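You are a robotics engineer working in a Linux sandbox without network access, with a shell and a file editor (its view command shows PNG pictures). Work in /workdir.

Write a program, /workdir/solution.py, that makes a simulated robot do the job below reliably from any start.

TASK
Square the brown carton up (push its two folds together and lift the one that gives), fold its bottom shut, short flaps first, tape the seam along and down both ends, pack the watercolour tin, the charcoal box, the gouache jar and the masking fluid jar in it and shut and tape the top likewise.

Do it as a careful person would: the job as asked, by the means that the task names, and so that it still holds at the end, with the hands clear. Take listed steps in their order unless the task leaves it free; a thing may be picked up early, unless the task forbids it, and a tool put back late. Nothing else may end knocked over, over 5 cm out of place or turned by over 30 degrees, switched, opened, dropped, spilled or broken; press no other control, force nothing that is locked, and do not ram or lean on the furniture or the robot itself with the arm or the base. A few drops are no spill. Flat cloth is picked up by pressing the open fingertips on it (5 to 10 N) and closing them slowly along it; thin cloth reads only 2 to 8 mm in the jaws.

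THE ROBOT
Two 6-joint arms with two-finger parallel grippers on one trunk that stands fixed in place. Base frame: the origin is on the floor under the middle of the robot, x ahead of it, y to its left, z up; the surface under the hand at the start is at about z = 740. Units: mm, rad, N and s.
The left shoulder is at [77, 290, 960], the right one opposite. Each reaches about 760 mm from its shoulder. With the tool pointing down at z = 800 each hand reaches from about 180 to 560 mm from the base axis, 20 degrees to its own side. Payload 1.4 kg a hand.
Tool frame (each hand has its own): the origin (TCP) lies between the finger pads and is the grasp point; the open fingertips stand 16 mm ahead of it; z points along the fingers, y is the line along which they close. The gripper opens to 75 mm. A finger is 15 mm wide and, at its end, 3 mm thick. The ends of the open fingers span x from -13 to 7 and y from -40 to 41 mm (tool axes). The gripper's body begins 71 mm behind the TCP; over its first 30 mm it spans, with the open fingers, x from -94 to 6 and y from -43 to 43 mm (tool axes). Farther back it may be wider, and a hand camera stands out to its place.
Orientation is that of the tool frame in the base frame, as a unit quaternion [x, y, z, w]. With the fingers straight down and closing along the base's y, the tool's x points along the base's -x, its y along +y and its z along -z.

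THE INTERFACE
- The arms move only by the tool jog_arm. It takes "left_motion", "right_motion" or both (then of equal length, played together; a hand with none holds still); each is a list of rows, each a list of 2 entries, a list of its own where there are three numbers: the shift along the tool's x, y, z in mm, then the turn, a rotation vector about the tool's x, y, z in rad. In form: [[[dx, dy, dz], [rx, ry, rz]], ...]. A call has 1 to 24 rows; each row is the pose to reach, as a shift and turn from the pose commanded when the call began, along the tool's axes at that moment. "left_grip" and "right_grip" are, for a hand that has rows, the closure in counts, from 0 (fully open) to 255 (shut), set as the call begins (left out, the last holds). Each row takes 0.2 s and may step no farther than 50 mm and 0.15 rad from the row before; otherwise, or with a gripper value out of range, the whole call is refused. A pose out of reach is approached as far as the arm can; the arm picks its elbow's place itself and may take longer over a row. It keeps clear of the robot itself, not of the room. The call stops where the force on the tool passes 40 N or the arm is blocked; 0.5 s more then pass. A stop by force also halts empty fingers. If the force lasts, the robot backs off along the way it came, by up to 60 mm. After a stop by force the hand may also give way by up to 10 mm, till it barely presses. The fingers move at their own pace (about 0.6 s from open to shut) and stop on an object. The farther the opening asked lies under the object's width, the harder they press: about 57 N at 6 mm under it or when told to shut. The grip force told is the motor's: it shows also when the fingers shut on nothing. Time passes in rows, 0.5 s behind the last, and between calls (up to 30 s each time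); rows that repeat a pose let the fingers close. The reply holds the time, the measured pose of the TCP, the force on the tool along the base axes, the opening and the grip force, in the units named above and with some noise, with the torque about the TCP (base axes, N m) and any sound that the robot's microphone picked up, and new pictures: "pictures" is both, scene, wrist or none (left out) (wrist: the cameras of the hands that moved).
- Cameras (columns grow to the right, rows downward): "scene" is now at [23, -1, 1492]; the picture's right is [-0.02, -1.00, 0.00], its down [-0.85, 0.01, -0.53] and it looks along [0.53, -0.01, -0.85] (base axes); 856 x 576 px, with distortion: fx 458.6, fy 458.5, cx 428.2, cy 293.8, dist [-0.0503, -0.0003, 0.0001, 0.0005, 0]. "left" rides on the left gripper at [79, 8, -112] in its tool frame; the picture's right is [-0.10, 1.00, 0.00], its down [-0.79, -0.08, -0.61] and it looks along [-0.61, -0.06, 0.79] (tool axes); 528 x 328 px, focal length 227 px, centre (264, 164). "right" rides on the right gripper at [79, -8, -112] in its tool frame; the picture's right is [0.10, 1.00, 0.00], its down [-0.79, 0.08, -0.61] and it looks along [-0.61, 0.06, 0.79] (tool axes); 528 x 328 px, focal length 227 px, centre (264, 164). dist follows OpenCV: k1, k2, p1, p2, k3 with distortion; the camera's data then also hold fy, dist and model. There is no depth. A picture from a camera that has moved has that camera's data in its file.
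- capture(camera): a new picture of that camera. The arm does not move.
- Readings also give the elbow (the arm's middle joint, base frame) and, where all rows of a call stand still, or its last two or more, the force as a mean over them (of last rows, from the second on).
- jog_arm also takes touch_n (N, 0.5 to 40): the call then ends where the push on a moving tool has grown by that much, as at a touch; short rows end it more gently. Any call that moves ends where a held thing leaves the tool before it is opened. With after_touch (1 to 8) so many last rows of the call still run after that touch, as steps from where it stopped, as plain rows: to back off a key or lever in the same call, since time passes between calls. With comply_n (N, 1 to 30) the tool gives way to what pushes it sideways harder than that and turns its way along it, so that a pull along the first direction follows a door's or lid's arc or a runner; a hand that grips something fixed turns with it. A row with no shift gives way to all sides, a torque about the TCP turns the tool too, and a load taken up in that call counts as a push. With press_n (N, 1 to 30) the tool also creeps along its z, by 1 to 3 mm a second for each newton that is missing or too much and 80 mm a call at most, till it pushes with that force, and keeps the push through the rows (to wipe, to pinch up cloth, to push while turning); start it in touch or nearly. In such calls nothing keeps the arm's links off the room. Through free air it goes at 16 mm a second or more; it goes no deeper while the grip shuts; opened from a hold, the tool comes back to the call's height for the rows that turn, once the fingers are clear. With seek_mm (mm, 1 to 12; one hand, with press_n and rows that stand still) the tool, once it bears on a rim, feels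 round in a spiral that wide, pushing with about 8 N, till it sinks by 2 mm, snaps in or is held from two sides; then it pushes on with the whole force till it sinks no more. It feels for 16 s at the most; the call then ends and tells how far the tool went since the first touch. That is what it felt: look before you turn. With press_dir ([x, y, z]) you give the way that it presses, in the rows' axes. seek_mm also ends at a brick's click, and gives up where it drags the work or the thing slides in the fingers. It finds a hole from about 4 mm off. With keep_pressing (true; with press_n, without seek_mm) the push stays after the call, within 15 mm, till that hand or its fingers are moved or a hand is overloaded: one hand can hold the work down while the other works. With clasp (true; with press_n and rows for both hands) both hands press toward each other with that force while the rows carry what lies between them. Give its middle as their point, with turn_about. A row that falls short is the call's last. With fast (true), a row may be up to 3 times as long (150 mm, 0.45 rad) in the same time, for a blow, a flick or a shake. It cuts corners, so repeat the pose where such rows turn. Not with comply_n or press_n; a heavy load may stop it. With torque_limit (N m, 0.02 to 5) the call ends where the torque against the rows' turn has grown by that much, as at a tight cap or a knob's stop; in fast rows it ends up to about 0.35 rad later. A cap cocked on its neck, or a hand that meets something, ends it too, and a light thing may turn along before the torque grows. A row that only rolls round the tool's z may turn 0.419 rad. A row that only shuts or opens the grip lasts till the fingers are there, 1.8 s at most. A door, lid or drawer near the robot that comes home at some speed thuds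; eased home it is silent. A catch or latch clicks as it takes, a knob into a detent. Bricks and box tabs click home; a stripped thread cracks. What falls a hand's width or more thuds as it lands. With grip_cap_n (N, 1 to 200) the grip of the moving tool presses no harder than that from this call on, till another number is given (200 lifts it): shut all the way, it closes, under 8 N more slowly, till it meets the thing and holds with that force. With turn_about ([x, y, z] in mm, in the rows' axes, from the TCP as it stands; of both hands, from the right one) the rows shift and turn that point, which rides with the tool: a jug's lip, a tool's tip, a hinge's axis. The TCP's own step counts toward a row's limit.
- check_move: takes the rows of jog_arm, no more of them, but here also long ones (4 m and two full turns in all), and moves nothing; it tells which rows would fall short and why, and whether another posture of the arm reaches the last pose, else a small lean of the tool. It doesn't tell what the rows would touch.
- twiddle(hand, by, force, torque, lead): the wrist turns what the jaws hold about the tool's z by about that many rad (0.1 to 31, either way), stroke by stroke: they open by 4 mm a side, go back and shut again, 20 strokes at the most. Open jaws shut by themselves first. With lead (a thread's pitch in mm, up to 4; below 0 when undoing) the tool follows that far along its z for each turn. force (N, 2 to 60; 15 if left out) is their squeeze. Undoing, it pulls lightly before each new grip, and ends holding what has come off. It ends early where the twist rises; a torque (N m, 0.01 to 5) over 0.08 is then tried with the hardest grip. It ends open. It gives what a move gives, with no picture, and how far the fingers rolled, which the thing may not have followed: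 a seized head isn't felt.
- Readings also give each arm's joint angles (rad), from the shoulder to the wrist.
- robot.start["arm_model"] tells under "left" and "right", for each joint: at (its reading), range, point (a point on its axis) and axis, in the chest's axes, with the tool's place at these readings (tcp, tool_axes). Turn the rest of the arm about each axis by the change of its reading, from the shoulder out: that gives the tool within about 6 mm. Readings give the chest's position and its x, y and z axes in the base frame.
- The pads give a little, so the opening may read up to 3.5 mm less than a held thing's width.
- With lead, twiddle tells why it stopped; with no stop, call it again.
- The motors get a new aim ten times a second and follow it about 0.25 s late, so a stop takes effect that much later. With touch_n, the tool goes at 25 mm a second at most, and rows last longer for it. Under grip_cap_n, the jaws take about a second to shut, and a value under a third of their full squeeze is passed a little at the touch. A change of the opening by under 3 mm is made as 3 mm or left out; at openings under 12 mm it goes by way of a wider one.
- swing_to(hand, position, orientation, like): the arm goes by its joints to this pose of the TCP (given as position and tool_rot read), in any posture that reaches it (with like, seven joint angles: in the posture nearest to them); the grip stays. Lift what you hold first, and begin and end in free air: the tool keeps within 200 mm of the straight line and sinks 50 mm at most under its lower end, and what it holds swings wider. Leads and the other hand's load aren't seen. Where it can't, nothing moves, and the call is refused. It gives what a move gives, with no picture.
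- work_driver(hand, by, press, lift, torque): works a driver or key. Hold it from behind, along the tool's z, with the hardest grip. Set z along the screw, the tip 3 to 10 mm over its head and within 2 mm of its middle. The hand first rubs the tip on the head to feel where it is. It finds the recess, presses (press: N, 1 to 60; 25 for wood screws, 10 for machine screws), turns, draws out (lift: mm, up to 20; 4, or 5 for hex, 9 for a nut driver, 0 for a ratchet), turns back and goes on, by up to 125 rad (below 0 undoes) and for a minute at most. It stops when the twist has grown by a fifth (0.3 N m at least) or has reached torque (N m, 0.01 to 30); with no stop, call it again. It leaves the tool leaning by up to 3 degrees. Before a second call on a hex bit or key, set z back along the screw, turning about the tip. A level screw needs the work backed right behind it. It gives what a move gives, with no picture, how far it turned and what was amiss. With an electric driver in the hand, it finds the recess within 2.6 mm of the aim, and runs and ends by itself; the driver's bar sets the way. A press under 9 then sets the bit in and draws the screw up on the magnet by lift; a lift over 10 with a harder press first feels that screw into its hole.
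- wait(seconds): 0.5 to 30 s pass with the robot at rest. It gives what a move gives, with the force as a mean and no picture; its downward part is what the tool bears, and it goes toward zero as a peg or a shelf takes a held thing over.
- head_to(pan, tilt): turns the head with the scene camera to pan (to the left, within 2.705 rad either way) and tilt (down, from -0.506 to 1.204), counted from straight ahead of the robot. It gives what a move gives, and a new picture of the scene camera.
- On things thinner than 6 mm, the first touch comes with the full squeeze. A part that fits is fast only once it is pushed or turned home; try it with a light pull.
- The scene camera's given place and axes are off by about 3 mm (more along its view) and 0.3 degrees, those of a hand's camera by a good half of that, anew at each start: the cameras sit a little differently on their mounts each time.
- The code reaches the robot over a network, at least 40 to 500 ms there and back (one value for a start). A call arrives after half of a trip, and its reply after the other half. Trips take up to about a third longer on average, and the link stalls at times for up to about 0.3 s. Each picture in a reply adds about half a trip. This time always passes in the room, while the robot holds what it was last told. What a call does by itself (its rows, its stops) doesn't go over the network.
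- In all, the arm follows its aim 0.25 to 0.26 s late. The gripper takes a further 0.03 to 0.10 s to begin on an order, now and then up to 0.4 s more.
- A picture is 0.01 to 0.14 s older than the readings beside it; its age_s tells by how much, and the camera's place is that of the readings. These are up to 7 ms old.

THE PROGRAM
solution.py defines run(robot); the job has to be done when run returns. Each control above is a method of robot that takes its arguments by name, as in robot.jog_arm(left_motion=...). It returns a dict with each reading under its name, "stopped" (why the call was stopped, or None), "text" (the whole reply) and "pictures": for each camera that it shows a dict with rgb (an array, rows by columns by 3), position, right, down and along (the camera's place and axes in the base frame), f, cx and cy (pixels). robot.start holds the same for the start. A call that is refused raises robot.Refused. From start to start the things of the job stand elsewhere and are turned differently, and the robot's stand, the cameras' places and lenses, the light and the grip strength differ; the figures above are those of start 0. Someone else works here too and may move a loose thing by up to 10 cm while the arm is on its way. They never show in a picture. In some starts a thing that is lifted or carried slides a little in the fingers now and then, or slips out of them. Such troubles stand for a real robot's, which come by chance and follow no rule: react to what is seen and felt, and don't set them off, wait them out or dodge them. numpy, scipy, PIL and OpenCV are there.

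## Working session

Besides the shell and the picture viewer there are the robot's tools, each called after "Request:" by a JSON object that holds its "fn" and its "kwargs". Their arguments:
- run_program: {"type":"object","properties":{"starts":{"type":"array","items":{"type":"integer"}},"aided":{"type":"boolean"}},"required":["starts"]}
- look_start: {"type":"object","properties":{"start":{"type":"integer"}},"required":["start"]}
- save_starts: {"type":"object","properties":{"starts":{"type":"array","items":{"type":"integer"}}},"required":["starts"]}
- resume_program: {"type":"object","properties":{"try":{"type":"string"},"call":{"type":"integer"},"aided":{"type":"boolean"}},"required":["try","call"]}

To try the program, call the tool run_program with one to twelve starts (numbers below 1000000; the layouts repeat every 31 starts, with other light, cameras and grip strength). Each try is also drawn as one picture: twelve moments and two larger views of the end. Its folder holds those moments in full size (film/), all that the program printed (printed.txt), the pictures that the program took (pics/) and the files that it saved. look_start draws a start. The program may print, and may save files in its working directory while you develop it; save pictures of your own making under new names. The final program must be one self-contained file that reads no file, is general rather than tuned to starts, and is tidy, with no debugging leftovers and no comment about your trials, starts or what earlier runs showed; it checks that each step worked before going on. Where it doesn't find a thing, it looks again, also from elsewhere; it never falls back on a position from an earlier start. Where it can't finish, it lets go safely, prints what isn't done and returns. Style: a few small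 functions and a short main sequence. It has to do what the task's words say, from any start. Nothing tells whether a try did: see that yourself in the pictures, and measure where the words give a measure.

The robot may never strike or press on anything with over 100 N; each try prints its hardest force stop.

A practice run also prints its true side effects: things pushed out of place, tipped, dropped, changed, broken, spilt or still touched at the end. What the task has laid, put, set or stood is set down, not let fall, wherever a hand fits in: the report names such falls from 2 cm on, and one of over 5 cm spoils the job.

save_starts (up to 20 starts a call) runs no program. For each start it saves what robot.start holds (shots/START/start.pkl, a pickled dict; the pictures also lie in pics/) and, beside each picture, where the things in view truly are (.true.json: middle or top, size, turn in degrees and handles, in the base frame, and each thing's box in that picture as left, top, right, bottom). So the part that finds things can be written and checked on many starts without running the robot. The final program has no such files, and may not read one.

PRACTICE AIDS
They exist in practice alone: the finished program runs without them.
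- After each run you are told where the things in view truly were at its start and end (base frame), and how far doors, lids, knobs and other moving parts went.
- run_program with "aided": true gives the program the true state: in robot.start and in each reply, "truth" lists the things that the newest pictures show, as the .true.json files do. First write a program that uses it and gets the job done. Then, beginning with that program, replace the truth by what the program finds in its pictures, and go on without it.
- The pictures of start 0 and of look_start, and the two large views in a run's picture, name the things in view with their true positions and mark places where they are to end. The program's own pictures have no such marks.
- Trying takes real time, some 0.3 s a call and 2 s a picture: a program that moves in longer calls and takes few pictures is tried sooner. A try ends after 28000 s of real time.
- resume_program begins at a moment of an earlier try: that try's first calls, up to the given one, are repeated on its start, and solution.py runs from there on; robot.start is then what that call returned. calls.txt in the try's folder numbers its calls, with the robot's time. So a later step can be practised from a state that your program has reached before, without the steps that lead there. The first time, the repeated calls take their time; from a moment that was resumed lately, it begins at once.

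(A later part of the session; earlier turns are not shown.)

```bash
cd /workdir; cat src/g_items.py src/j_flaps.py src/y_main.py
```

```text
# ---------------------------------------------------------------- picking and placing

PITCHES = -15, 0, 12, 24, 34, 42, 48, 52, 56, 60
HANDOVER = Box(spot(400, 0), (-99, 100), (-90, 70), (0, 99))


def hand_corners(arm, T, width):
    """The corners of the fingertips, and those of the rest of the hand."""
    tips = Box(T, (-13, 7), (-width / 2 - 3, width / 2 + 3), (15, 16))
    rest = [Box(T, (-62, 7), (-width / 2 - 25, width / 2 + 25), (-71, -58)), Box(T, (-94, 6), (-43, 43), (-88, -71)),
            Box(T, (77, 103), (8 * arm.side - 13, 8 * arm.side + 13), (-133, -107))]
    return tips.corners(), np.vstack([box.corners() for box in rest])


def lowest(arm, T, width):
    """How far the fingertips, and how far the rest of the hand, reach below the TCP."""
    return [T[2, 3] - corners[:, 2].min() for corners in hand_corners(arm, T, width)]


def grasps(arm, thing):
    """Ways to take a thing, the plainest first: their cost, and the tool's pose in the thing's frame as it shuts
    and once it has shut."""
    found = []
    for (place, cost, twist, tilt), pitch in itertools.product(thing.ways_to_hold(), PITCHES):
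        hand = Ry(-pitch) @ pointing(-UP, x=-X)
        turned = place @ Rz(twist) @ hand @ Rx(tilt)
        tips, rest = lowest(arm, turned, 75)
        height = max(tips + 4, rest + 5, thing.height - 14)
        held = up(place @ hand, height)
        body = hand_corners(arm, held, thing.width)[1]
        gap = min(Box(np.eye(4), *part).distance(body).min() for part in thing.blocks)
        if gap > 4 and height - lowest(arm, turned, -thing.width)[0] < thing.height - 12:
            found.append((cost + abs(pitch) / 40 + abs(twist) / 12 + abs(tilt) / 10, up(turned, height), held))
    return sorted(found, key=lambda way: way[0])


def hover(T, height=60):
    return up(T @ shift(z=-0.4 * height), 0.7 * height)


def room(rig, arm, T, name, width=75):
    """How far the open hand keeps from all but the named thing, at a pose and above it; negative if out of reach."""
    poses = T, hover(T)
    if min(map(arm.slack, poses)) < 0.07 or any(near(P, B, 40, 0.3) for B in arm.barred for P in poses):
        return -99
    width, arm.width = arm.width, width
    gap = arm.clearance(np.array([arm.solve(P) for P in poses]), rig.boxes(but=[name])[1:]).min()
    arm.width = width
    return gap


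def free_places(rig, name, keep_off=()):
    """Places for an item that are clear of all else and of the given boxes, with their cost: the near and roomy ones
    first, and those along the table's left edge where room has to be kept."""
    item = rig.things[name]
    places = np.mgrid[rig.front + 30:660:16, rig.left_edge - 30:-150:-12, -180:180:22.5].reshape(3, -1).T
    places = places[np.abs(places[:, 2]) < (135 if item.period else 91)]
    rims = np.array([at(spot(x, y, item.state[2] + yaw), item.rim) for x, y, yaw in places])
    gaps = [box.distance(rims).min(1) - 3 * (box in keep_off) for box in [*rig.boxes(but=[name])[1:], *keep_off]]
    margin = np.minimum(rims[..., 0] - rig.front, rig.left_edge - rims[..., 1]).min(1)
    cost = np.hypot(*(places[:, :2] - item.state[:2]).T) / 200 + np.abs(places[:, 2]) / 150
    cost += np.maximum(places[:, 0] - 520, 0) / 100 - np.interp(np.min(gaps, 0), (11, 22, 45), (0, 1.2, 2))
    cost += bool(keep_off) * (rig.left_edge - rims[..., 1].min(1)) / 80
    return [(cost[i], spot(*places[i, :2], item.state[2] + places[i, 2]))
            for i in np.argsort(cost) if margin[i] > 7 and min(gap[i] for gap in gaps) > 11]


def best_move(rig, name, places):
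    """The hand, the grasp and the one of the places that make the plainest and roomiest move; None if there is none."""
    def strain(arm, T):
        gap = room(rig, arm, T, name)
        return 1.5 - min(gap, 12, 60 * arm.slack(T), 60 * arm.slack(hover(T))) / 8 if gap > -1 else np.inf

    item, best = rig.things[name], (np.inf, None)
    for arm in rig.arms:
        ways = [(cost + strain(arm, item.frame @ shut), shut, held) for cost, shut, held in grasps(arm, item)]
        for cost, shut, held in sorted(ways, key=lambda way: way[0])[:60]:
            for price, place in places[:600]:
                if cost + price >= best[0] - 0.1:
                    break
                if (total := cost + price + strain(arm, place @ held)) < best[0]:
                    best = total, (arm, shut, held, place)
    return best[1]


def holds(arm):
    return abs(arm.width - arm.held.width + 1) < 6


def check_hold(arm):
    if not holds(arm):
        raise Trouble(f"the {arm.held.name} isn't in the fingers")


def pick(rig, arm, name, shut, held):
    """From above a thing: take a last look, go down, shut the fingers on it and lift it."""
    thing = rig.things[name]
    before = thing.frame
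    rig.move({arm: hover(before @ shut, 32)}, settle=1)
    sight(rig, name, [rig.look(arm), rig.look()])
    spy(rig, "last look", (name, 0, *apart(before, thing.frame)))
    if not near(before, thing.frame, 14, 0.2):
        raise Trouble(f"the {name} has been moved")
    T = thing.frame @ shut
    rig.homes.setdefault(name, thing.frame)
    rig.move({arm: [hover(T, 28), T]}, step=10)
    if not near(arm.pose, T, 18, 0.12):
        arm.barred.append(T)
        raise Trouble(f"the fingers don't get round the {name}")
    rig.grip({arm: 0}, thing.cap)
    arm.held, arm.grasp = thing, held
    rig.known.discard(name)
    check_hold(arm)
    rig.move({arm: hover(T, 35)}, step=15)


def put(rig, arm, place):
    """Carry the held thing to a place on the table, set it down, and look how it lies."""
    thing, T = arm.held, place @ arm.grasp
    rig.travel({arm: hover(T, 35)}, settle=1)
    check_hold(arm)
    rig.move({arm: T}, step=10)
    if arm.pose[2, 3] > T[2, 3] + 16:
        arm.barred.append(T)
        raise Trouble(f"the {thing.name} doesn't come down on the table")
    arm.held = None
    thing.expect(place)
    rig.known.add(thing.name)
    rig.move({arm: up(T, -1.5)})
    rig.grip({arm: 75})
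    rig.move({arm: hover(T)}, hold=2)
    share = sight(rig, thing.name, [rig.look(arm), rig.look()])
    spy(rig, "put look", (thing.name, share, *apart(place, thing.frame)))
    if not share and not sight(rig, thing.name, [rig.look()], enough=0.75):
        rig.stand_aside()
        if not sight(rig, thing.name, [rig.look()], enough=0.75):
            rig.known.discard(thing.name)
            raise Trouble(f"the {thing.name} doesn't lie as it was put")


def handy_places(rig, name):
    """Free places at which the left hand takes an item with ease."""
    def cost(place):
        way = place[:2, 3] - (60, 300)
        askew = wrap(yaw_of(place) - np.degrees(np.arctan2(*way[::-1])), 180) if rig.things[name].period else 0
        return abs(askew) / 30 + abs(np.hypot(*way) - 440) / 60

    return sorted(((price + cost(place), place) for price, place in free_places(rig, name)), key=lambda entry: entry[0])


def move_thing(rig, name, places, *remedies):
    """Put a thing in one of the places that places() lists; while no hand can, try the remedies in turn."""
    def choose():
        move = best_move(rig, name, places())
        for remedy in remedies:
            if not move:
                remedy(rig, name)
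                move = best_move(rig, name, places())
        if not move:
            raise Trouble(f"no hand can move the {name}")
        return {move[0]: hover(thing.frame @ move[1]), rig.other(move[0]): ASIDE}, *move

    thing = rig.things[name]
    _, arm, shut, held, place = approach(rig, name, choose, 75)
    pick(rig, arm, name, shut, held)
    put(rig, arm, place)


def items_in(rig, zone, margin):
    """The items that lie in a zone, from left to right."""
    items = [rig.things[name] for name in ITEMS if name in rig.known]
    return [item.name for item in sorted(items, key=lambda item: -item.state[1])
            if min(box.distance(at(item.frame, item.rim)).min() for box in zone) < margin]


def bring_near(rig, name):
    """Carry an item to where it is easy to take; if need be, clear the way to it and slide it nearer first."""
    def stuck():
        return not best_move(rig, name, handy_places(rig, name))

    x, y, _ = rig.things[name].state
    lane = Box(spot(x, y, np.degrees(np.arctan2(y - 300, x - 60))), (-220, 30), (-85, 85), (0, 99))
    for other in items_in(rig, [lane], 0):
        if other != name and stuck() and best_move(rig, other, free_places(rig, other, [lane, HANDOVER])):
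            move_thing(rig, other, lambda: free_places(rig, other, [lane, HANDOVER]))
    for _ in range(3):
        if stuck():
            draw_near(rig, name)
            rig.stand_aside()
            find(rig, name)
    move_thing(rig, name, lambda: handy_places(rig, name))


def make_room(rig, name, zone):
    """Move whichever other item takes up the place that this one needs outside a zone."""
    item = rig.things[name]
    for other in sorted(rig.known & set(ITEMS) - {name}):
        rig.known.discard(other)
        move = best_move(rig, name, free_places(rig, name, zone))
        rig.known.add(other)
        for margin in (50, 20) if move else ():
            needed = zone + [Box(F, *block(item.length + 10, item.width + margin, 99)) for F in (item.frame, move[3])]
            if best_move(rig, other, free_places(rig, other, needed)):
                return move_thing(rig, other, lambda: free_places(rig, other, needed))


def put_aside(rig, name, zone):
    move_thing(rig, name, lambda: free_places(rig, name, zone), bring_near, lambda *_: make_room(rig, name, zone))


def clear(rig, zone, margin):
    for _ in range(8):
        names = items_in(rig, zone, margin)
        if not names:
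            return
        attempt(rig, put_aside, names[0], zone)
    raise Trouble("the items can't be cleared out of the way")


def touching(rig, arm, name, point, frames, rolls=(0,), width=75):
    """The tool's pose, in a thing's frame, for the fingertips to stay at a point of it all along its way;
    None if there is none."""
    halfway = frames[len(frames) // 2]
    x, y, _ = at(halfway, point)
    outward = np.degrees(np.arctan2(y - 300 * arm.side, x - 60)) - yaw_of(halfway)
    for pitch, swerve, roll in itertools.product((15, 25, 35, 43, 50, 56, 62), (0, -20, 20, -40, 40), rolls):
        T = shift(*point) @ Rz(outward + swerve) @ Ry(-pitch) @ lean(0, 0) @ Rz(roll) @ shift(3 if roll else -7, 0, -16)
        if T[2, 3] > lowest(arm, T, width)[1] + 4 and all(room(rig, arm, F @ T, name, width) > 0 for F in frames):
            return T
    return None


def drag(rig, name, poses, frames, force):
    """From above: set the fingertips down with this force, and slide a thing with them through the frames."""
    start = rig.things[name].frame
    rig.move({arm: up(start @ T, 3) for arm, T in poses.items()}, step=15, settle=1)
    rig.move({arm: start @ T for arm, T in poses.items()}, dict.fromkeys(poses, -force * UP), hold=2)
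    rig.move({arm: [F @ T for F in frames] for arm, T in poses.items()}, step=14, angle=0.06, settle=1)
    rig.relax({arm: hover(frames[-1] @ T) for arm, T in poses.items()})


def draw_near(rig, name):
    """Press the fingertips on a flat item and slide it toward the shoulder; it goes on a little as they leave it."""
    item = rig.things[name]
    hand = rig.left if item.state[1] > -60 else rig.right

    def choose():
        inward = np.degrees(np.arctan2(300 * hand.side - item.state[1], 60 - item.state[0]))
        for length, swerve in itertools.product((140, 90), (0, 25, -25, 50, -50)):
            frames = [shift(*way * heading(inward + swerve, 0)) @ item.frame for way in np.linspace(0, length, 8)]
            rims = np.vstack([at(F, item.rim) for F in frames[1:]])
            gaps = [rig.left_edge - rims[:, 1], *(box.distance(rims) for box in rig.boxes(but=[name])[1:])]
            T = touching(rig, hand, name, (0, 0, item.height), frames, (90, -90), 12)
            if T is not None and np.min(gaps) > 8:
                return {hand: hover(item.frame @ T), rig.other(hand): ASIDE}, {hand: T}, frames[:-2]
        raise Trouble(f"no hand gets at the {name}")

    if name not in FLAT_ITEMS:
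        raise Trouble(f"no hand reaches the {name}")
    drag(rig, name, *approach(rig, name, choose, 12)[1:], 5.5)


def lay_flat(rig, name):
    """Push high up on the side of a flat item that stands on its edge."""
    item = rig.things[name]
    hand = rig.left if item.state[1] > -60 else rig.right

    def choose():
        shoulder = at(inv(item.frame), (60, 300 * hand.side, 0))
        side = np.sign(shoulder[1])
        for along, length in itertools.product(np.sign(shoulder[0]) * np.array([-25, 0, 25]), (72, 56)):
            frames = [item.frame @ shift(-along * way / 130, -side * way) for way in np.linspace(0, length, 7)]
            point = along, side * (item.width / 2 + 14), item.height - 7
            T = touching(rig, hand, name, point, frames, (90, -90), 0)
            if T is not None:
                return {hand: hover(item.frame @ T), rig.other(hand): ASIDE}, {hand: T}, frames[:-1]
        raise Trouble(f"no hand gets at the {name}")

    drag(rig, name, *approach(rig, name, choose, 0)[1:], 0)


def shows_in_carton(rig, name, level):
    """Look into the open carton with the right hand. If the item shows in it, it counts as packed, at this level."""
    item, carton = rig.things[name], rig.carton
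    rig.travel({rig.right: carton.frame @ shift(0, -35, 205) @ Rz(90) @ pointing(-UP, x=-X), rig.left: ASIDE}, hold=2)
    item.level = level
    rig.known.add(name)
    share = sight(rig, name, [rig.look(rig.right)], reach=110, enough=0.45)
    rig.known.discard(name)
    spy(rig, "packed", (share, at(inv(carton.frame), item.frame[:3, 3])))
    if not share or Box(carton.frame, *block(120, 180, 100)).distance(item.frame[:3, 3]) > 0:
        item.level = 0
    return item.level > 0


def seek(rig, name, odd):
    """Look for a thing from the head and from a hand. Tells whether it lies in the odd stance, not the proper one."""
    def found(reach):
        for stance in 0, odd:
            item.lie(stance)
            rig.known.discard(name)
            share = sight(rig, name, views, reach=reach, enough=0.35 if stance else 0.62)
            spy(rig, "stance", (name, stance, share, item.state))
            if share:
                return stance
        item.lie(0)
        return None

    rig.stand_aside()
    item, views = rig.things[name], [rig.look()]
    found(300)
    hand = rig.left if item.state[1] > -120 else rig.right
    for posture in outlooks(rig, hand, np.r_[item.state[:2], TABLE], 2):
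        rig.travel({hand: posture}, hold=3)
        views.append(rig.look(hand))
    stance = found(150)
    if stance is None:
        raise Trouble(f"the {name} is lost")
    return stance == odd


def pull_over(rig):
    """Tip the gun that stands on its edge onto its plate, by the top of its roll."""
    frames = [rig.gun.frame @ shift(y=-way) for way in np.linspace(0, 110, 7)]
    T = touching(rig, rig.right, "tape gun", (0, 62, 96), frames, width=0)
    if T is None:
        raise Trouble("no hand gets at the tape gun")
    rig.travel({rig.right: hover(frames[0] @ T)}, {rig.right: 0})
    drag(rig, "tape gun", {rig.right: T}, frames, 0)


def recover(rig, name):
    """Find a thing that has slipped from the fingers, and lay it flat if it stands on its edge."""
    thing = rig.things[name]
    if name == "tape gun":
        if seek(rig, name, -1):
            rig.known.discard(name)
            pull_over(rig)
            if seek(rig, name, -1):
                rig.known.discard(name)
                raise Trouble("the tape gun stays on its edge")
    elif rig.carton.state[8] == 3 and apart(thing.frame, rig.carton.frame)[0] < 220 and shows_in_carton(rig, name, 8):
        return
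    elif seek(rig, name, -1) and name in FLAT_ITEMS:
        lay_flat(rig, name)
        seek(rig, name, 1)


def refresh(rig):
    """Look whether anything on the table has moved, and for whatever has slipped from the fingers."""
    view = rig.look()
    loose = [name for name in ("tape gun", *ITEMS) if not rig.things[name].level]
    for name in loose:
        if name in rig.known:
            sight(rig, name, [view])
    for name in loose:
        if name not in rig.known:
            recover(rig, name)


# ---------------------------------------------------------------- the flaps

SHORT, LONG = 4, 6


def arc(angle, radius, gap):
    """How far inward and upward of its hinge a point lies that keeps a gap behind a folded flap."""
    return radius * sin(angle) - gap * cos(angle), radius * cos(angle) + gap * sin(angle)


def at_short_flaps(rig, inward, height, tilt, roll=0):
    """Both hands at the short flaps. A roll of 90 turns the fingers' straight backs to the end walls."""
    def pose(side):
        hand = lean(15 - roll / 18, -side * tilt, x=heading(180 - side * roll, 0))
        return fingertip(rig.carton.top, (roll / 4 - 12, side * (101 - inward), height - 6), hand, (-3, 0, 16))

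    return rig.both(pose)


def on_short_flaps(rig, angle, force):
    return rig.both(lambda side: force * rig.carton.frame[:3, :3] @ (0, -side * cos(angle), -sin(angle)))


def flaps_at(rig, pair, *angles):
    """Look at the carton; tells whether both flaps of a pair stand at the first of the angles rather than another."""
    shapes = np.tile(rig.carton.state[3:], (len(angles) ** 2, 1))
    shapes[:, pair - 3:pair - 1] = list(itertools.product(angles, repeat=2))
    return judge(rig, *shapes) == 0


def open_short_flaps(rig):
    """Bend the short flaps outward, to make room for the hand."""
    flaps_at(rig, SHORT, 0, -57)
    approach(rig, "carton", lambda: [at_short_flaps(rig, 26, 110, 10)], 0)
    rig.move(at_short_flaps(rig, 24, 55, 10), settle=1)
    for angle, force in ((0, 1), (-25, 3), (-55, 4), (-85, 4), (-112, 4)):
        rig.move(at_short_flaps(rig, *arc(angle, 55, -4), 10), on_short_flaps(rig, angle, -force), step=12, hold=0)
    spy(rig, "open", 0)
    rig.relax(at_short_flaps(rig, *arc(-60, 55, -4), 10), step=15, hold=0)
    rig.move(at_short_flaps(rig, -15, 105, 10))
    if not flaps_at(rig, SHORT, -57, 0):
        raise Trouble("a short flap doesn't stay open")


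def true_up(rig):
    """Pinch both short flaps with the hands held square, which squares the standing carton's walls."""
    def astride(height):
        return rig.both(lambda side: rig.carton.top @ shift(0, side * 102, height) @ lean(35, 0))

    approach(rig, "carton", lambda: [astride(105)], 50)
    rig.move(astride(46), step=15, settle=1)
    rig.grip(dict.fromkeys(rig.arms, 0))
    rig.move(astride(46), settle=1)
    spy(rig, "true", 0)
    rig.grip(dict.fromkeys(rig.arms, 50))
    rig.move(astride(105))
    judge(rig, (86, *rig.carton.state[4:]))
    if abs(rig.carton.state[3] - 90) > 8:
        raise Trouble("the carton's walls are askew")


def fold_short_flaps(rig):
    """Fold both short flaps in, and so far down that they spring back to level."""
    def at_angle(angle, gap=0):
        tilt = np.interp(angle, (-60, 0, 100, 120, 140, 165), (55, 36, 36, 32, 26, 16))
        roll = np.interp(angle, (10, 90), (0, 90))
        gap += 2 + 3 * cos(roll) + 10 * sin(roll) * abs(cos(angle + tilt))
        return *arc(angle, np.interp(angle, (-30, 40), (47, 56)), gap), tilt, roll

    start = -57 * (rig.carton.state[8] == 3)
    flaps_at(rig, SHORT, start, -25, 92)
    if abs(rig.carton.state[3] - 90) > 5.5 and not rig.carton.state[4:6].any():
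        true_up(rig)
    outward, low, tilt, _ = at_angle(start, 19)
    approach(rig, "carton", lambda: [at_short_flaps(rig, outward - 22, low + 30, tilt)], 0)
    rig.move(at_short_flaps(rig, outward, low, tilt), settle=1)
    for angle in *np.linspace(start, 120, 7), 140, 155, 165:
        rig.move(at_short_flaps(rig, *at_angle(angle)), on_short_flaps(rig, angle, 3.5 * (angle > start)),
                 step=12, angle=0.14, hold=2 * (angle == 165))
    spy(rig, "shorts", 0)
    if max(np.hypot(*(arm.pose - arm.goal)[1:3, 3]) for arm in rig.arms) > 16:
        raise Trouble("the short flaps don't go down")
    for angle, force in ((140, 2), (115, 1), (92, 0)):
        rig.move(at_short_flaps(rig, *at_angle(angle)), on_short_flaps(rig, angle, force), step=7, hold=0)
    rig.move(at_short_flaps(rig, 35, 90, 40, 90))
    spy(rig, "shorts", 1)
    if not flaps_at(rig, SHORT, 92, -40):
        raise Trouble("a short flap doesn't stay shut")


def fold_long_flaps(rig):
    """Fold both long flaps down at once; they spring half way back.

    The fingertips slide on the card, so each pushes square to its flap, and the carton is watched since it shifts."""
    carton = rig.carton

    def at_flap(side, inward, height, along):
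        return fingertip(carton.top, (side * (inward - 71), side * along, height - 2), lean(20, -side * 54, x=side * Y))

    def at_flaps(*point):
        return rig.both(lambda side: at_flap(side, *point))

    def reached(arm):
        x, _, z = at(inv(carton.top) @ arm.pose, (0, 0, 16))
        return np.degrees(np.arctan2(arm.side * x + 71, z + 2) + 6 / max(np.hypot(arm.side * x + 71, z + 2), 30))

    def fold_to(angle, angles, forces):
        across = {arm: carton.frame[:3, :3] @ (arm.side * cos(a), 0, -sin(a)) for arm, a in angles.items()}
        along, low = np.interp(angle, (0, 50, 90), (-9, 0, 7)), np.interp(angle, (25, 45, 58, 75), (0, 8, 8, 0))
        rig.move(rig.both(lambda side: at_flap(side, *arc(angle, 54 - low * (side > 0), 6), along)),
                 {arm: forces[arm] * across[arm] for arm in rig.arms}, step=10)
        spy(rig, "longs", (round(angle), *(round(reached(arm)) for arm in rig.arms), *carton.state[:3].round()))
        return {arm: (arm.goal - arm.pose)[:3, 3] @ across[arm] for arm in rig.arms}

    flaps_at(rig, LONG, 0, 40)
    if not near(carton.frame, rig.work, 35, 0.2):
        swivel(rig, 0)
    approach(rig, "carton", lambda: [at_flaps(-24, 98, 20)], 0)
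    rig.move(at_flaps(-22, 56, -9), settle=1)
    place = carton.frame
    for angle, force in (0, 1), (8, 4), (18, 5.5), (30, 6.5):
        forces = dict.fromkeys(rig.arms, force)
        lags = fold_to(angle, dict.fromkeys(rig.arms, angle), forces)
    for _ in range(12):
        carton.state[6:8] = np.clip([reached(rig.right), reached(rig.left)], 0, 90)
        sight(rig, "carton", [rig.look()], (8, 5, 3, 0, 0, 0, 6, 6), reach=0)
        if not near(carton.frame, place, 20, 0.21):
            raise Trouble("the carton slides away under the long flaps")
        angles = {arm: reached(arm) for arm in rig.arms}
        if min(angles.values()) > 82:
            break
        aim = min(min(angles.values()) + 15, 93)
        forces = {arm: np.clip(forces[arm] + 0.15 * lags[arm], 3, 11) for arm in rig.arms}
        lags = fold_to(aim, {arm: (angles[arm] + aim) / 2 for arm in rig.arms}, forces)
        if max(apart(arm.pose, arm.goal)[0] for arm in rig.arms) > 30:
            raise Trouble("the long flaps jam")
    else:
        raise Trouble("the long flaps don't go down")
    fold_to(93, dict.fromkeys(rig.arms, 88), dict.fromkeys(rig.arms, 8))
    rig.relax(at_flaps(42, 78, 18), step=12, hold=0)
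    rig.move(at_flaps(25, 90, 110))
    if not flaps_at(rig, LONG, 50, 0):
        raise Trouble("a long flap doesn't stay bent")


# ---------------------------------------------------------------- the job

TRIES = 6


def draw_back(rig, arm):
    """Pull the fingers out along their length, and lift the hand, as far as there is room."""
    backs = [arm.goal @ shift(z=-back) for back in (50, 25, 0)]
    ways = [[T, up(T, share * max(30, 950 - T[2, 3]))] for share in (1, 0.6, 0.3, 0) for T in backs]
    for way in ways:
        postures = np.array([arm.q, *map(arm.solve, way)])
        gaps = arm.clearance(postures, rig.fixed, rig.other(arm))
        if min(map(arm.slack, way)) > 0 and gaps.min() >= min(5, gaps[0] - 1):
            with contextlib.suppress(Trouble):
                return rig.move({arm: way}, step=15)
            arm.rest()


def let_go(rig):
    """Stop pushing, draw the hands clear, put back what they hold, and take them out of the way."""
    for arm in rig.arms:
        arm.rest()
        if arm.held and not holds(arm):
            if arm.held.name not in rig.known:
                arm.held.state[:2] = (arm.pose @ inv(arm.grasp))[:2, 3]
            arm.held = None
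    pinching = {arm: min(arm.width + 10, 75) for arm in rig.arms if arm.squeeze > 15 and arm.width > 1 and not arm.held}
    rig.move({arm: arm.goal for arm in rig.arms}, hold=3, grips=pinching)
    for arm in sorted(rig.arms, key=lambda arm: -arm.goal[2, 3]):
        draw_back(rig, arm)
        rig.confirm(arm)
    for arm in rig.arms:
        if arm.held:
            rig.travel({rig.other(arm): ASIDE})
            put(rig, arm, arm.held.frame)
    rig.stand_aside()


def attempt(rig, step, *arguments):
    """Do a step; after a trouble, let go, look at everything anew and try again."""
    for tries in range(TRIES):
        try:
            if tries:
                let_go(rig)
            if rig.work is not None:
                refresh(rig)
            return step(rig, *arguments)
        except Trouble as trouble:
            print(f"Trouble: {trouble}.")
            if tries == TRIES - 1:
                raise


def get_ready(rig):
    calibrate(rig, survey(rig))


def closing(end):
    return [(f"folding the short {end} flaps", fold_short_flaps), (f"folding the long {end} flaps", fold_long_flaps),
            (f"taping the {end}", tape_seam)]


STEPS = [("finding the things", get_ready),
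         ("squaring the carton up", square_up),
         ("standing it bottom up", tip_over, 1),
         *closing("bottom"),
         ("turning it back", swivel, 0),
         ("laying it on its side", tip_over, 2),
         ("standing it on its bottom", tip_over, 3),
         ("opening its top", open_short_flaps),
         ("bringing it to the right hand", lead_by_flap, packing_place),
         *((f"packing the {name}", pack, name) for name in ITEMS),
         ("bringing it back to the middle", lead_by_flap, work_place),
         *closing("top"),
         ("putting the tape gun back", return_gun)]


def run(robot):
    rig = Rig(robot)
    for number, (_, step, *arguments) in enumerate(STEPS):
        try:
            attempt(rig, step, *arguments)
        except Trouble:
            print("Not done:", "; ".join(name for name, *_ in STEPS[number:]))
            with contextlib.suppress(Trouble):
                let_go(rig)
            return
    print("The carton is packed and taped.")
```

```bash
cd /workdir; cat src/a_math.py src/b_arm.py src/c_rig.py
```

```text
import contextlib
import itertools

import cv2
import numpy as np
from scipy.spatial.transform import Rotation

TABLE = 740.0
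X, Y, UP = np.eye(3)


class Trouble(Exception):
    """A step did not go as it should."""


# ---------------------------------------------------------------- poses (4 x 4, mm)

def unit(v):
    return np.asarray(v, float) / np.linalg.norm(v)


def shift(x=0.0, y=0.0, z=0.0):
    T = np.eye(4)
    T[:3, 3] = x, y, z
    return T


def spin(axis, angle):
    """Turn about a coordinate axis, in rad; an array of angles gives an array of poses."""
    c, s = np.cos(angle), np.sin(angle)
    i, j = (axis + 1) % 3, (axis + 2) % 3
    T = np.zeros(np.shape(angle) + (4, 4))
    T[..., axis, axis] = T[..., 3, 3] = 1
    T[..., i, i] = T[..., j, j] = c
    T[..., j, i], T[..., i, j] = s, -s
    return T


def Rx(degrees):
    return spin(0, np.radians(degrees))


def Ry(degrees):
    return spin(1, np.radians(degrees))


def Rz(degrees):
    return spin(2, np.radians(degrees))


def sin(degrees):
    return np.sin(np.radians(degrees))


def cos(degrees):
    return np.cos(np.radians(degrees))


def turn(vector):
    T = np.eye(4)
    T[:3, :3] = Rotation.from_rotvec(vector).as_matrix()
    return T


def turn_of(T):
    return Rotation.from_matrix(T[:3, :3]).as_rotvec()


def pointing(z, x=None, y=None):
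    """Orientation with the given z axis, and its x (or y) axis as near as can be to the given one."""
    z = unit(z)
    x = np.cross(y, z) if x is None else np.asarray(x, float)
    x = unit(x - z * (x @ z))
    T = np.eye(4)
    T[:3, :3] = np.column_stack([x, np.cross(z, x), z])
    return T


def heading(azimuth, pitch):
    """Direction with this azimuth, pitched down."""
    return np.array([cos(pitch) * cos(azimuth), cos(pitch) * sin(azimuth), -sin(pitch)])


def lean(ahead, left, x=-X):
    """Orientation that points down, and by these angles ahead and to the left."""
    return pointing([sin(ahead) / cos(ahead), sin(left) / cos(left), -1], x=x)


def fingertip(frame, point, orientation, contact=(0, 0, 16)):
    """The tool's pose that puts a point of the fingers at a point of a frame."""
    return frame @ shift(*point) @ orientation @ shift(*np.negative(contact))


def at(T, points):
    return np.asarray(points, float) @ T[:3, :3].T + T[:3, 3]


def inv(T):
    return np.linalg.inv(T)


def up(T, height):
    return shift(z=height) @ T


def blend(A, B, s):
    T = A @ turn(s * turn_of(inv(A) @ B))
    T[:3, 3] = A[:3, 3] + s * (B[:3, 3] - A[:3, 3])
    return T


def apart(A, B):
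    """Distance (mm) and angle (rad) between two poses."""
    return np.linalg.norm(A[:3, 3] - B[:3, 3]), np.linalg.norm(turn_of(inv(A) @ B))


def near(A, B, distance, angle):
    return max(np.divide(apart(A, B), (distance, angle))) < 1


def spot(x, y, yaw=0.0):
    """A frame on the table."""
    return shift(x, y, TABLE) @ Rz(yaw)


def yaw_of(T):
    return np.degrees(np.arctan2(T[1, 0], T[0, 0]))


def wrap(angle, period=360):
    return (angle + period / 2) % period - period / 2


class Box:
    """A block given by a frame and its extent along that frame's axes."""

    def __init__(self, frame, xs, ys, zs):
        self.frame, self.span = frame, np.sort([xs, ys, zs]).astype(float)

    def corners(self):
        return at(self.frame, list(itertools.product(*self.span)))

    def distance(self, points):
        local = (points - self.frame[:3, 3]) @ self.frame[:3, :3]
        out = np.maximum(self.span[:, 0] - local, local - self.span[:, 1])
        return np.linalg.norm(np.maximum(out, 0), axis=-1) + np.minimum(out.max(-1), 0)


# ---------------------------------------------------------------- the arms

LIMITS = np.array([[-2.583, 3.019], [-1.535, 2.059], [0.3, 3.054], [-1.535, 1.535], [0.035, 3.106], [-2.059, 2.059]])
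STRAIGHT = np.arctan2(60, 245)
DRAW_IN = np.array([0, -0.49, 1, -0.51, 0, 0])
STIFFNESS = np.array([80, 80, 80, 10, 10, 10.0])
FRICTION = np.array([5, 20, 14, 11, 9, 10]) * 1e-3
TIP = np.array([0, 0, 14.0])
ASIDE = np.array([-1.05, 0.15, 1.55, 1.2, 1.571, 0.0])


def links(side, q):
    """Frames of the six joints and of the tool. side is +1 for the left arm, -1 for the right."""
    q = np.moveaxis(np.asarray(q, float), -1, 0)
    steps = [shift(60, 300 * side, 960) @ spin(2, -side * q[0]), shift(20) @ spin(1, q[1]),
             shift(z=264) @ spin(1, q[2] - np.pi / 2), shift(245, 0, 60) @ spin(1, q[3]),
             shift(74) @ spin(2, side * (q[4] - np.pi / 2)), spin(0, -side * q[5]), Ry(90) @ shift(44, 0, 166.3)]
    return list(itertools.accumulate(steps, np.matmul))


def joints(side, T):
    """Joint angles for a tool pose. Where the arm is too short, its elbow bends backward by 0.01 rad for each mm."""
    wrist = at(T, [-44, 0, -166.3]) - [60, 300 * side, 960]
    yaw = np.arctan2(wrist[1], wrist[0])
    M = spin(2, -yaw) @ T @ Ry(-90)
    swing, pitch = np.arcsin(np.clip(M[1, 0], -1, 1)), np.arctan2(-M[2, 0], M[0, 0])
    N = spin(2, -swing) @ spin(1, -pitch) @ M
    r, h = np.hypot(*wrist[:2]) - 20 - 74 * np.cos(pitch), wrist[2] + 74 * np.sin(pitch)
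    fore = np.hypot(245, 60)
    c = (r * r + h * h - 264 ** 2 - fore ** 2) / (2 * 264 * fore)
    bend = np.arccos(max(c, -1)) if c < 1 else (264 + fore - np.hypot(r, h)) / 100
    q1 = np.arctan2(r, h) - np.arctan2(fore * np.sin(bend), 264 + fore * np.cos(bend))
    q2 = bend + STRAIGHT
    return np.array([-side * yaw, q1, q2, pitch - q1 - q2 + np.pi / 2, np.pi / 2 + side * swing,
                     -side * np.arctan2(N[2, 1], N[1, 1])])


def torques(side, q, force, point):
    """Joint torques (N m) that go with a force at a point given in the tool's frame."""
    frames = links(side, q)
    axes = [-side * UP, Y, Y, Y, side * UP, -side * X]
    where = at(frames[-1], point)
    return np.array([F[:3, :3] @ a @ np.cross(where - F[:3, 3], force) for F, a in zip(frames, axes)]) / 1000


class Arm:
    """One arm: maps true poses to commands, allowing for its calibration, friction and softness."""

    def __init__(self, name):
        self.name, self.side = name, 1 if name == "left" else -1
        self.offset, self.base = np.zeros(6), np.eye(4)
        self.camera, self.table_colours = None, []
        self.held, self.grasp, self.barred = None, np.eye(4), []

    def read(self, reply):
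        self.q = np.delete(reply[self.name + "_joint angles"], 2)
        self.width, self.squeeze = reply[self.name + "_width"], reply[self.name + "_grip_force"]

    def anchor(self):
        """Take the measured pose as the commanded one, as the robot does after a stop."""
        self.command = links(self.side, self.q)[-1]

    def rest(self):
        """Give up the goal and the push, and go on from where the hand is."""
        self.want, self.goal, self.point = self.q, self.pose, TIP
        self.sense, self.bias, self.push = np.zeros(6), np.zeros(6), np.zeros(3)

    def frames(self, q):
        return [self.base @ F for F in links(self.side, q + self.offset)]

    @property
    def pose(self):
        return self.frames(self.q)[-1]

    def solve(self, T):
        return joints(self.side, inv(self.base) @ T) - self.offset

    def slack(self, T):
        """How far a pose keeps from the joints' limits (rad) and from full stretch (dm); negative if out of reach."""
        q = self.solve(T)
        bend, above = q[2] + self.offset[2] - STRAIGHT, q - LIMITS[:, 0]
        above[2] = (5.16 * (1 - np.cos(bend / 2)) if bend > 0 else 0.6 * bend) - 0.01
        return min(above.min(), (LIMITS[:, 1] - q).min())

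    def eased(self, T):
        """The pose, turned about the fingertips as little as it takes to bring it within reach."""
        axes = [unit(axis) for axis in itertools.product((-1, 0, 1), repeat=3) if any(axis)]
        for _ in range(8):
            if self.slack(T) > 0.03:
                break
            T = max((T @ shift(*TIP) @ turn(0.05 * axis) @ shift(*-TIP) for axis in axes), key=self.slack)
        return T

    def aim(self, T):
        """The pose to command next so that the tool gets to T, pushing as told. The elbow stays a little bent,
        since a straight arm follows badly."""
        if self.slack(T) < -0.06:
            raise Trouble(f"the {self.name} hand can't reach {T[:3, 3].round()}")
        q = self.solve(T)
        q = q + DRAW_IN * max(0, 0.6 - q[2])
        self.sense = np.clip(self.sense + (q - self.want) / 0.003, -1, 1)
        self.bias = self.bias * np.exp(-np.abs(q - self.want) / 0.15)
        self.want, self.goal = q, T
        torque = torques(self.side, q, self.push, self.point)
        if self.held:
            torque += torques(self.side, q, self.held.weight * UP, at(inv(self.grasp), self.held.middle))
        q = q + self.bias + FRICTION * self.sense + torque / STIFFNESS
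        q = np.clip(q, LIMITS[:, 0] + 0.004, LIMITS[:, 1] - 0.004)
        return links(self.side, q)[-1]

    def correct(self):
        """Take up what the joints lack of their aim, unless the arm is nearly stretched."""
        error = self.want - self.q
        large = (np.abs(error) > np.array([2, 2, 2, 4, 4, 6]) * 1e-3) & (self.want[2] > 0.9)
        self.sense = np.where(large, np.sign(error), self.sense)
        self.bias = self.bias + error * large

    def balls(self, q):
        """Centres and radii of balls that cover the arm, the hand and its load."""
        w, s = self.width / 2, self.side
        finger = [(-3, w + 3, 8, 10), (-9, w + 6, -12, 16), (-18, w + 9, -36, 24), (-18, w + 6, -64, 26),
                  (-64, w + 6, -68, 28), (-72, 22, -80, 24)]
        hand = finger + [(x, -y, z, r) for x, y, z, r in finger]
        hand += [(*at(inv(self.grasp), ball[:3]), ball[3]) for ball in (self.held.bulk if self.held else [])]
        hand += [(-44, 0, -115, 35), (-44, 0, -165, 35), (10, 0, -108, 16), (45, 0, -114, 16), (90, 8 * s, -120, 23)]
        parts = {1: [(0, 0, z, 45) for z in (0, 70, 140, 200, 264)],
                 2: [(x, 0, 60, 42) for x in (30, 90, 145, 195, 245)],
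                 3: [(74, 0, 66, 42), (20, 0, 50, 36)], 6: hand}
        frames = self.frames(q)
        centres = [np.array(b)[:, :3] @ np.swapaxes(frames[i][..., :3, :3], -1, -2) + frames[i][..., None, :3, 3]
                   for i, b in parts.items()]
        return np.concatenate(centres, -2), np.concatenate([np.array(b)[:, 3] for b in parts.values()])

    def clearance(self, q, boxes, other=None, other_q=None):
        """Least distance from the boxes and from the other arm, for each of the postures."""
        centres, radii = self.balls(q)
        gaps = [(box.distance(centres[..., 3:, :]) - radii[3:]).min(-1) for box in boxes]
        if other:
            theirs, sizes = other.balls(other.q if other_q is None else other_q)
            between = np.linalg.norm(centres[..., :, None, :] - theirs[..., None, :, :], axis=-1)
            gaps.append((between - radii[:, None] - sizes).min((-1, -2)))
        return np.min(gaps, 0)


def line(postures, step=0.05):
    """Closely spaced postures along straight lines through the given ones."""
    legs = [np.linspace(a, b, 2 + int(np.abs((b - a) * [1.5, 1.5, 1.5, 1, 1, 0.6]).max() / step))[1:]
            for a, b in zip(postures, postures[1:])]
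    return np.vstack([postures[0], *legs])


def plan(arm, goal, boxes, other, margin=22):
    """A way in joint space that keeps clear of the boxes and the other arm."""
    start = arm.want
    ends = arm.clearance(np.array([start, goal]), boxes, other)

    def free(way):
        q = line(way)
        need = np.minimum(margin, np.minimum(ends[0] - 2 + 25 * np.linalg.norm(q - start, axis=1),
                                             ends[1] - 2 + 25 * np.linalg.norm(q - goal, axis=1)))
        return all((arm.clearance(q[k], boxes, other) >= need[k]).all() for k in (np.s_[2::5], np.s_[:]))

    def retreats(q):
        T = arm.frames(q)[-1]
        poses = [up(T @ shift(z=-back), rise) for back, rise in ((0, 30), (0, 60), (60, 0), (40, 80), (0, 140))]
        return [[]] + [[arm.solve(P)] for P in poses if arm.slack(P) > 0]

    def cost(way):
        highest = max(arm.frames(q)[-1][2, 3] for q in way) if arm.held else 0
        return np.linalg.norm(np.diff(way, axis=0), axis=1).sum() + highest / 60

    random = np.random.default_rng(0)
    middles = [[]] + [[np.clip(start + (goal - start) * random.random() + random.normal(0, spread, 6),
                               LIMITS[:, 0] + 0.1, LIMITS[:, 1] - 0.1)] for spread in np.linspace(0.1, 0.7, 60)]
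    ways = [[start, *a, *m, *b, goal] for a in retreats(start) if free([start, *a, *a[:1], start])
            for b in retreats(goal) if free([goal, *b, *b[:1], goal]) for m in middles]
    for way in sorted(ways, key=cost):
        if free(way):
            return line(way)
    raise Trouble(f"no free way for the {arm.name} hand")


# ---------------------------------------------------------------- moving

def spaced(ways, step, angle):
    """Fill in poses so that no hand's step is longer than given, and shorter where the arm is nearly stretched;
    all ways end up equally long."""
    def steps(arm, A, B):
        return max(*np.divide(apart(A, B), (step, angle)), abs(arm.solve(A)[2] - arm.solve(B)[2]) * 150 / step)

    count = max(map(len, ways.values()))
    ways = {arm: way + way[-1:] * (count - len(way)) for arm, way in ways.items()}
    rows = {arm: [] for arm in ways}
    for i in range(count - 1):
        parts = max(1, int(np.ceil(max(steps(arm, *way[i:i + 2]) for arm, way in ways.items()) - 1e-6)))
        for arm, way in ways.items():
            rows[arm] += [blend(way[i], way[i + 1], (j + 1) / parts) for j in range(parts)]
    return rows


class Rig:
    """The robot with its two arms, and what is known of the room."""

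    def __init__(self, robot):
        self.robot, self.heard = robot, []
        self.left, self.right = self.arms = Arm("left"), Arm("right")
        self.fixed = [Box(np.eye(4), (-100, 1500), (-1500, 1500), (0, TABLE)),
                      Box(np.eye(4), (-200, 160), (-215, 215), (0, 885)),
                      Box(np.eye(4), (-100, -10), (-70, 70), (0, 1600)),
                      *(Box(np.eye(4), (0, 115), (235 * side, 365 * side), (0, 1000)) for side in (1, -1))]
        self.things, self.head, self.table_colours = the_things(), np.eye(4), []
        self.front = self.left_edge = self.back = self.work = None
        self.known, self.homes = set(), {}
        for arm in self.arms:
            arm.read(robot.start)
            arm.anchor()
            arm.rest()
            arm.camera = inv(arm.pose) @ camera_of(robot.start["pictures"][arm.name])

    @property
    def carton(self):
        return self.things["carton"]

    @property
    def gun(self):
        return self.things["tape gun"]

    def both(self, value):
        """A value for each arm, given as a function of its side."""
        return {arm: value(arm.side) for arm in self.arms}

    def other(self, arm):
        return self.right if arm is self.left else self.left

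    def boxes(self, but=()):
        return self.fixed + [box for name in sorted(self.known - set(but)) for box in self.things[name].boxes()]

    def call(self, control, **arguments):
        try:
            reply = getattr(self.robot, control)(**arguments)
        except self.robot.Refused as refusal:
            raise Trouble(f"a call was refused: {refusal}") from None
        self.heard += [sound.strip() for sound in (reply.get("heard") or "").split(",") if sound]
        if "left_width" in reply:
            for arm in self.arms:
                arm.read(reply)
        return reply

    def look(self, arm=None):
        """A view from a hand's camera, or from the head's."""
        name = arm.name if arm else "scene"
        picture = self.call("capture", camera=name)["pictures"][name]
        camera = arm.pose @ arm.camera if arm else camera_of(picture) @ self.head
        table = patch(range(380, 600, 10), range(-650, 130, 10), TABLE)
        bare = np.min([box.distance(table) for box in self.boxes()[1:]], 0) > 25
        return View(picture, camera, self.arms, table[bare], (arm or self).table_colours)

    def send(self, commands, grips=None, cap=200):
        options = {}
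        rows = spaced({arm: [arm.command] + way for arm, way in commands.items()}, 49, 0.148)
        for arm, width in (grips or {}).items():
            options.update({arm.name + "_grip": round(255 * (1 - width / 75)), "grip_cap_n": cap})
        for first in range(0, max(map(len, rows.values())), 24):
            for arm, way in rows.items():
                steps = [inv(arm.command) @ T for T in way[first:first + 24]]
                options[arm.name + "_motion"] = [[T[:3, 3].tolist(), turn_of(T).tolist()] for T in steps]
                arm.command = way[first:first + 24][-1]
            reply = self.call("jog_arm", **options)
            why = reply["stopped"] or next((key for key in reply if "out of reach" in key or "short" in key), None)
            if why:
                for arm in rows:
                    arm.anchor()
                if "blocked" in why and all(near(arm.pose, arm.goal, 16, 0.1) for arm in rows):
                    return
                for arm in rows:
                    arm.barred += [arm.goal] * ("left the tool" not in why)
                raise Trouble(f"a move ended early: {why}")

    def move(self, ways, push=None, step=25, angle=0.09, hold=1, settle=0, **options):
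        """Straight lines through the poses (one, or a list) of each arm, while its push goes over to the given one."""
        ways = spaced({arm: [arm.goal] + (way if isinstance(way, list) else [way]) for arm, way in ways.items()},
                      step, angle)
        changes = {arm: (push or {}).get(arm, arm.push) - arm.push for arm in ways}
        count = max(max(len(ways[arm]), int(np.linalg.norm(changes[arm]) / 4)) for arm in ways)
        commands = {arm: [] for arm in ways}
        for arm, way in ways.items():
            for T in way + way[-1:] * (count - len(way)):
                arm.push = arm.push + changes[arm] / count
                commands[arm].append(arm.aim(T))
        self.send({arm: way + way[-1:] * hold for arm, way in commands.items()}, **options)
        for _ in range(settle):
            for arm in ways:
                arm.correct()
            self.send({arm: [arm.aim(arm.goal)] * 2 for arm in ways})

    def relax(self, ways, **options):
        """Move on, and stop pushing."""
        self.move(ways, dict.fromkeys(ways, np.zeros(3)), **options)

    def grip(self, widths, cap=200):
        """Open or shut the fingers; they press no harder than the cap (N)."""
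        self.move({arm: arm.goal for arm in widths}, hold=3 if cap == 200 else 6, grips=widths, cap=cap)

    def travel(self, goals, grips=None, **options):
        """Go through free air to a pose or a posture for each arm, round whatever is in the way."""
        postures = {}
        for arm, goal in goals.items():
            if goal.ndim == 2 and arm.slack(goal) < -0.06:
                raise Trouble(f"the {arm.name} hand can't reach {goal[:3, 3].round()}")
            postures[arm] = arm.solve(goal) if goal.ndim == 2 else goal
            arm.push, arm.width = np.zeros(3), max(arm.width, (grips or {}).get(arm, 0))
        if len(goals) == 2:
            ways = {arm: plan(arm, q, self.boxes(), None) for arm, q in postures.items()}
            count = max(map(len, ways.values()))
            ways = {arm: way[np.linspace(0, len(way) - 1, count).round().astype(int)] for arm, way in ways.items()}
            gaps = self.left.clearance(ways[self.left], [], self.right, ways[self.right])
            if gaps.min() >= min(22, gaps[0] - 2, gaps[-1] - 2):
                return self.follow(ways, grips=grips, **options)
        for arm in sorted(goals, key=lambda a: -a.clearance(postures[a], [], self.other(a))):
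            grip = {arm: grips[arm]} if arm in (grips or {}) else None
            self.follow({arm: plan(arm, postures[arm], self.boxes(), self.other(arm))}, grips=grip, **options)

    def stand_aside(self):
        if any(np.abs(arm.want - ASIDE).max() > 0.05 for arm in self.arms):
            self.travel({arm: ASIDE for arm in self.arms})

    def confirm(self, arm):
        """Tell the robot outright which pose is commanded, since rows only count from there."""
        self.call("swing_to", hand=arm.name, position=arm.command[:3, 3].tolist(),
                  orientation=Rotation.from_matrix(arm.command[:3, :3]).as_quat().tolist(),
                  like=np.insert(arm.q, 2, 0).tolist())

    def follow(self, ways, **options):
        """Go through closely spaced postures; with a thing in the hand, at half the pace."""
        poses = {arm: arm.frames(way)[-1] for arm, way in ways.items()}
        pace = np.array([46, 0.14]) / (1 + any(arm.held for arm in ways))
        count, kept = max(map(len, ways.values())), [0]
        for i in range(1, count - 1):
            if not all(near(way[kept[-1]], way[i + 1], *0.95 * pace) for way in poses.values()):
                kept.append(i)
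        self.move({arm: list(way[kept[1:] + [-1]]) for arm, way in poses.items()}, None, *pace, **options)
```

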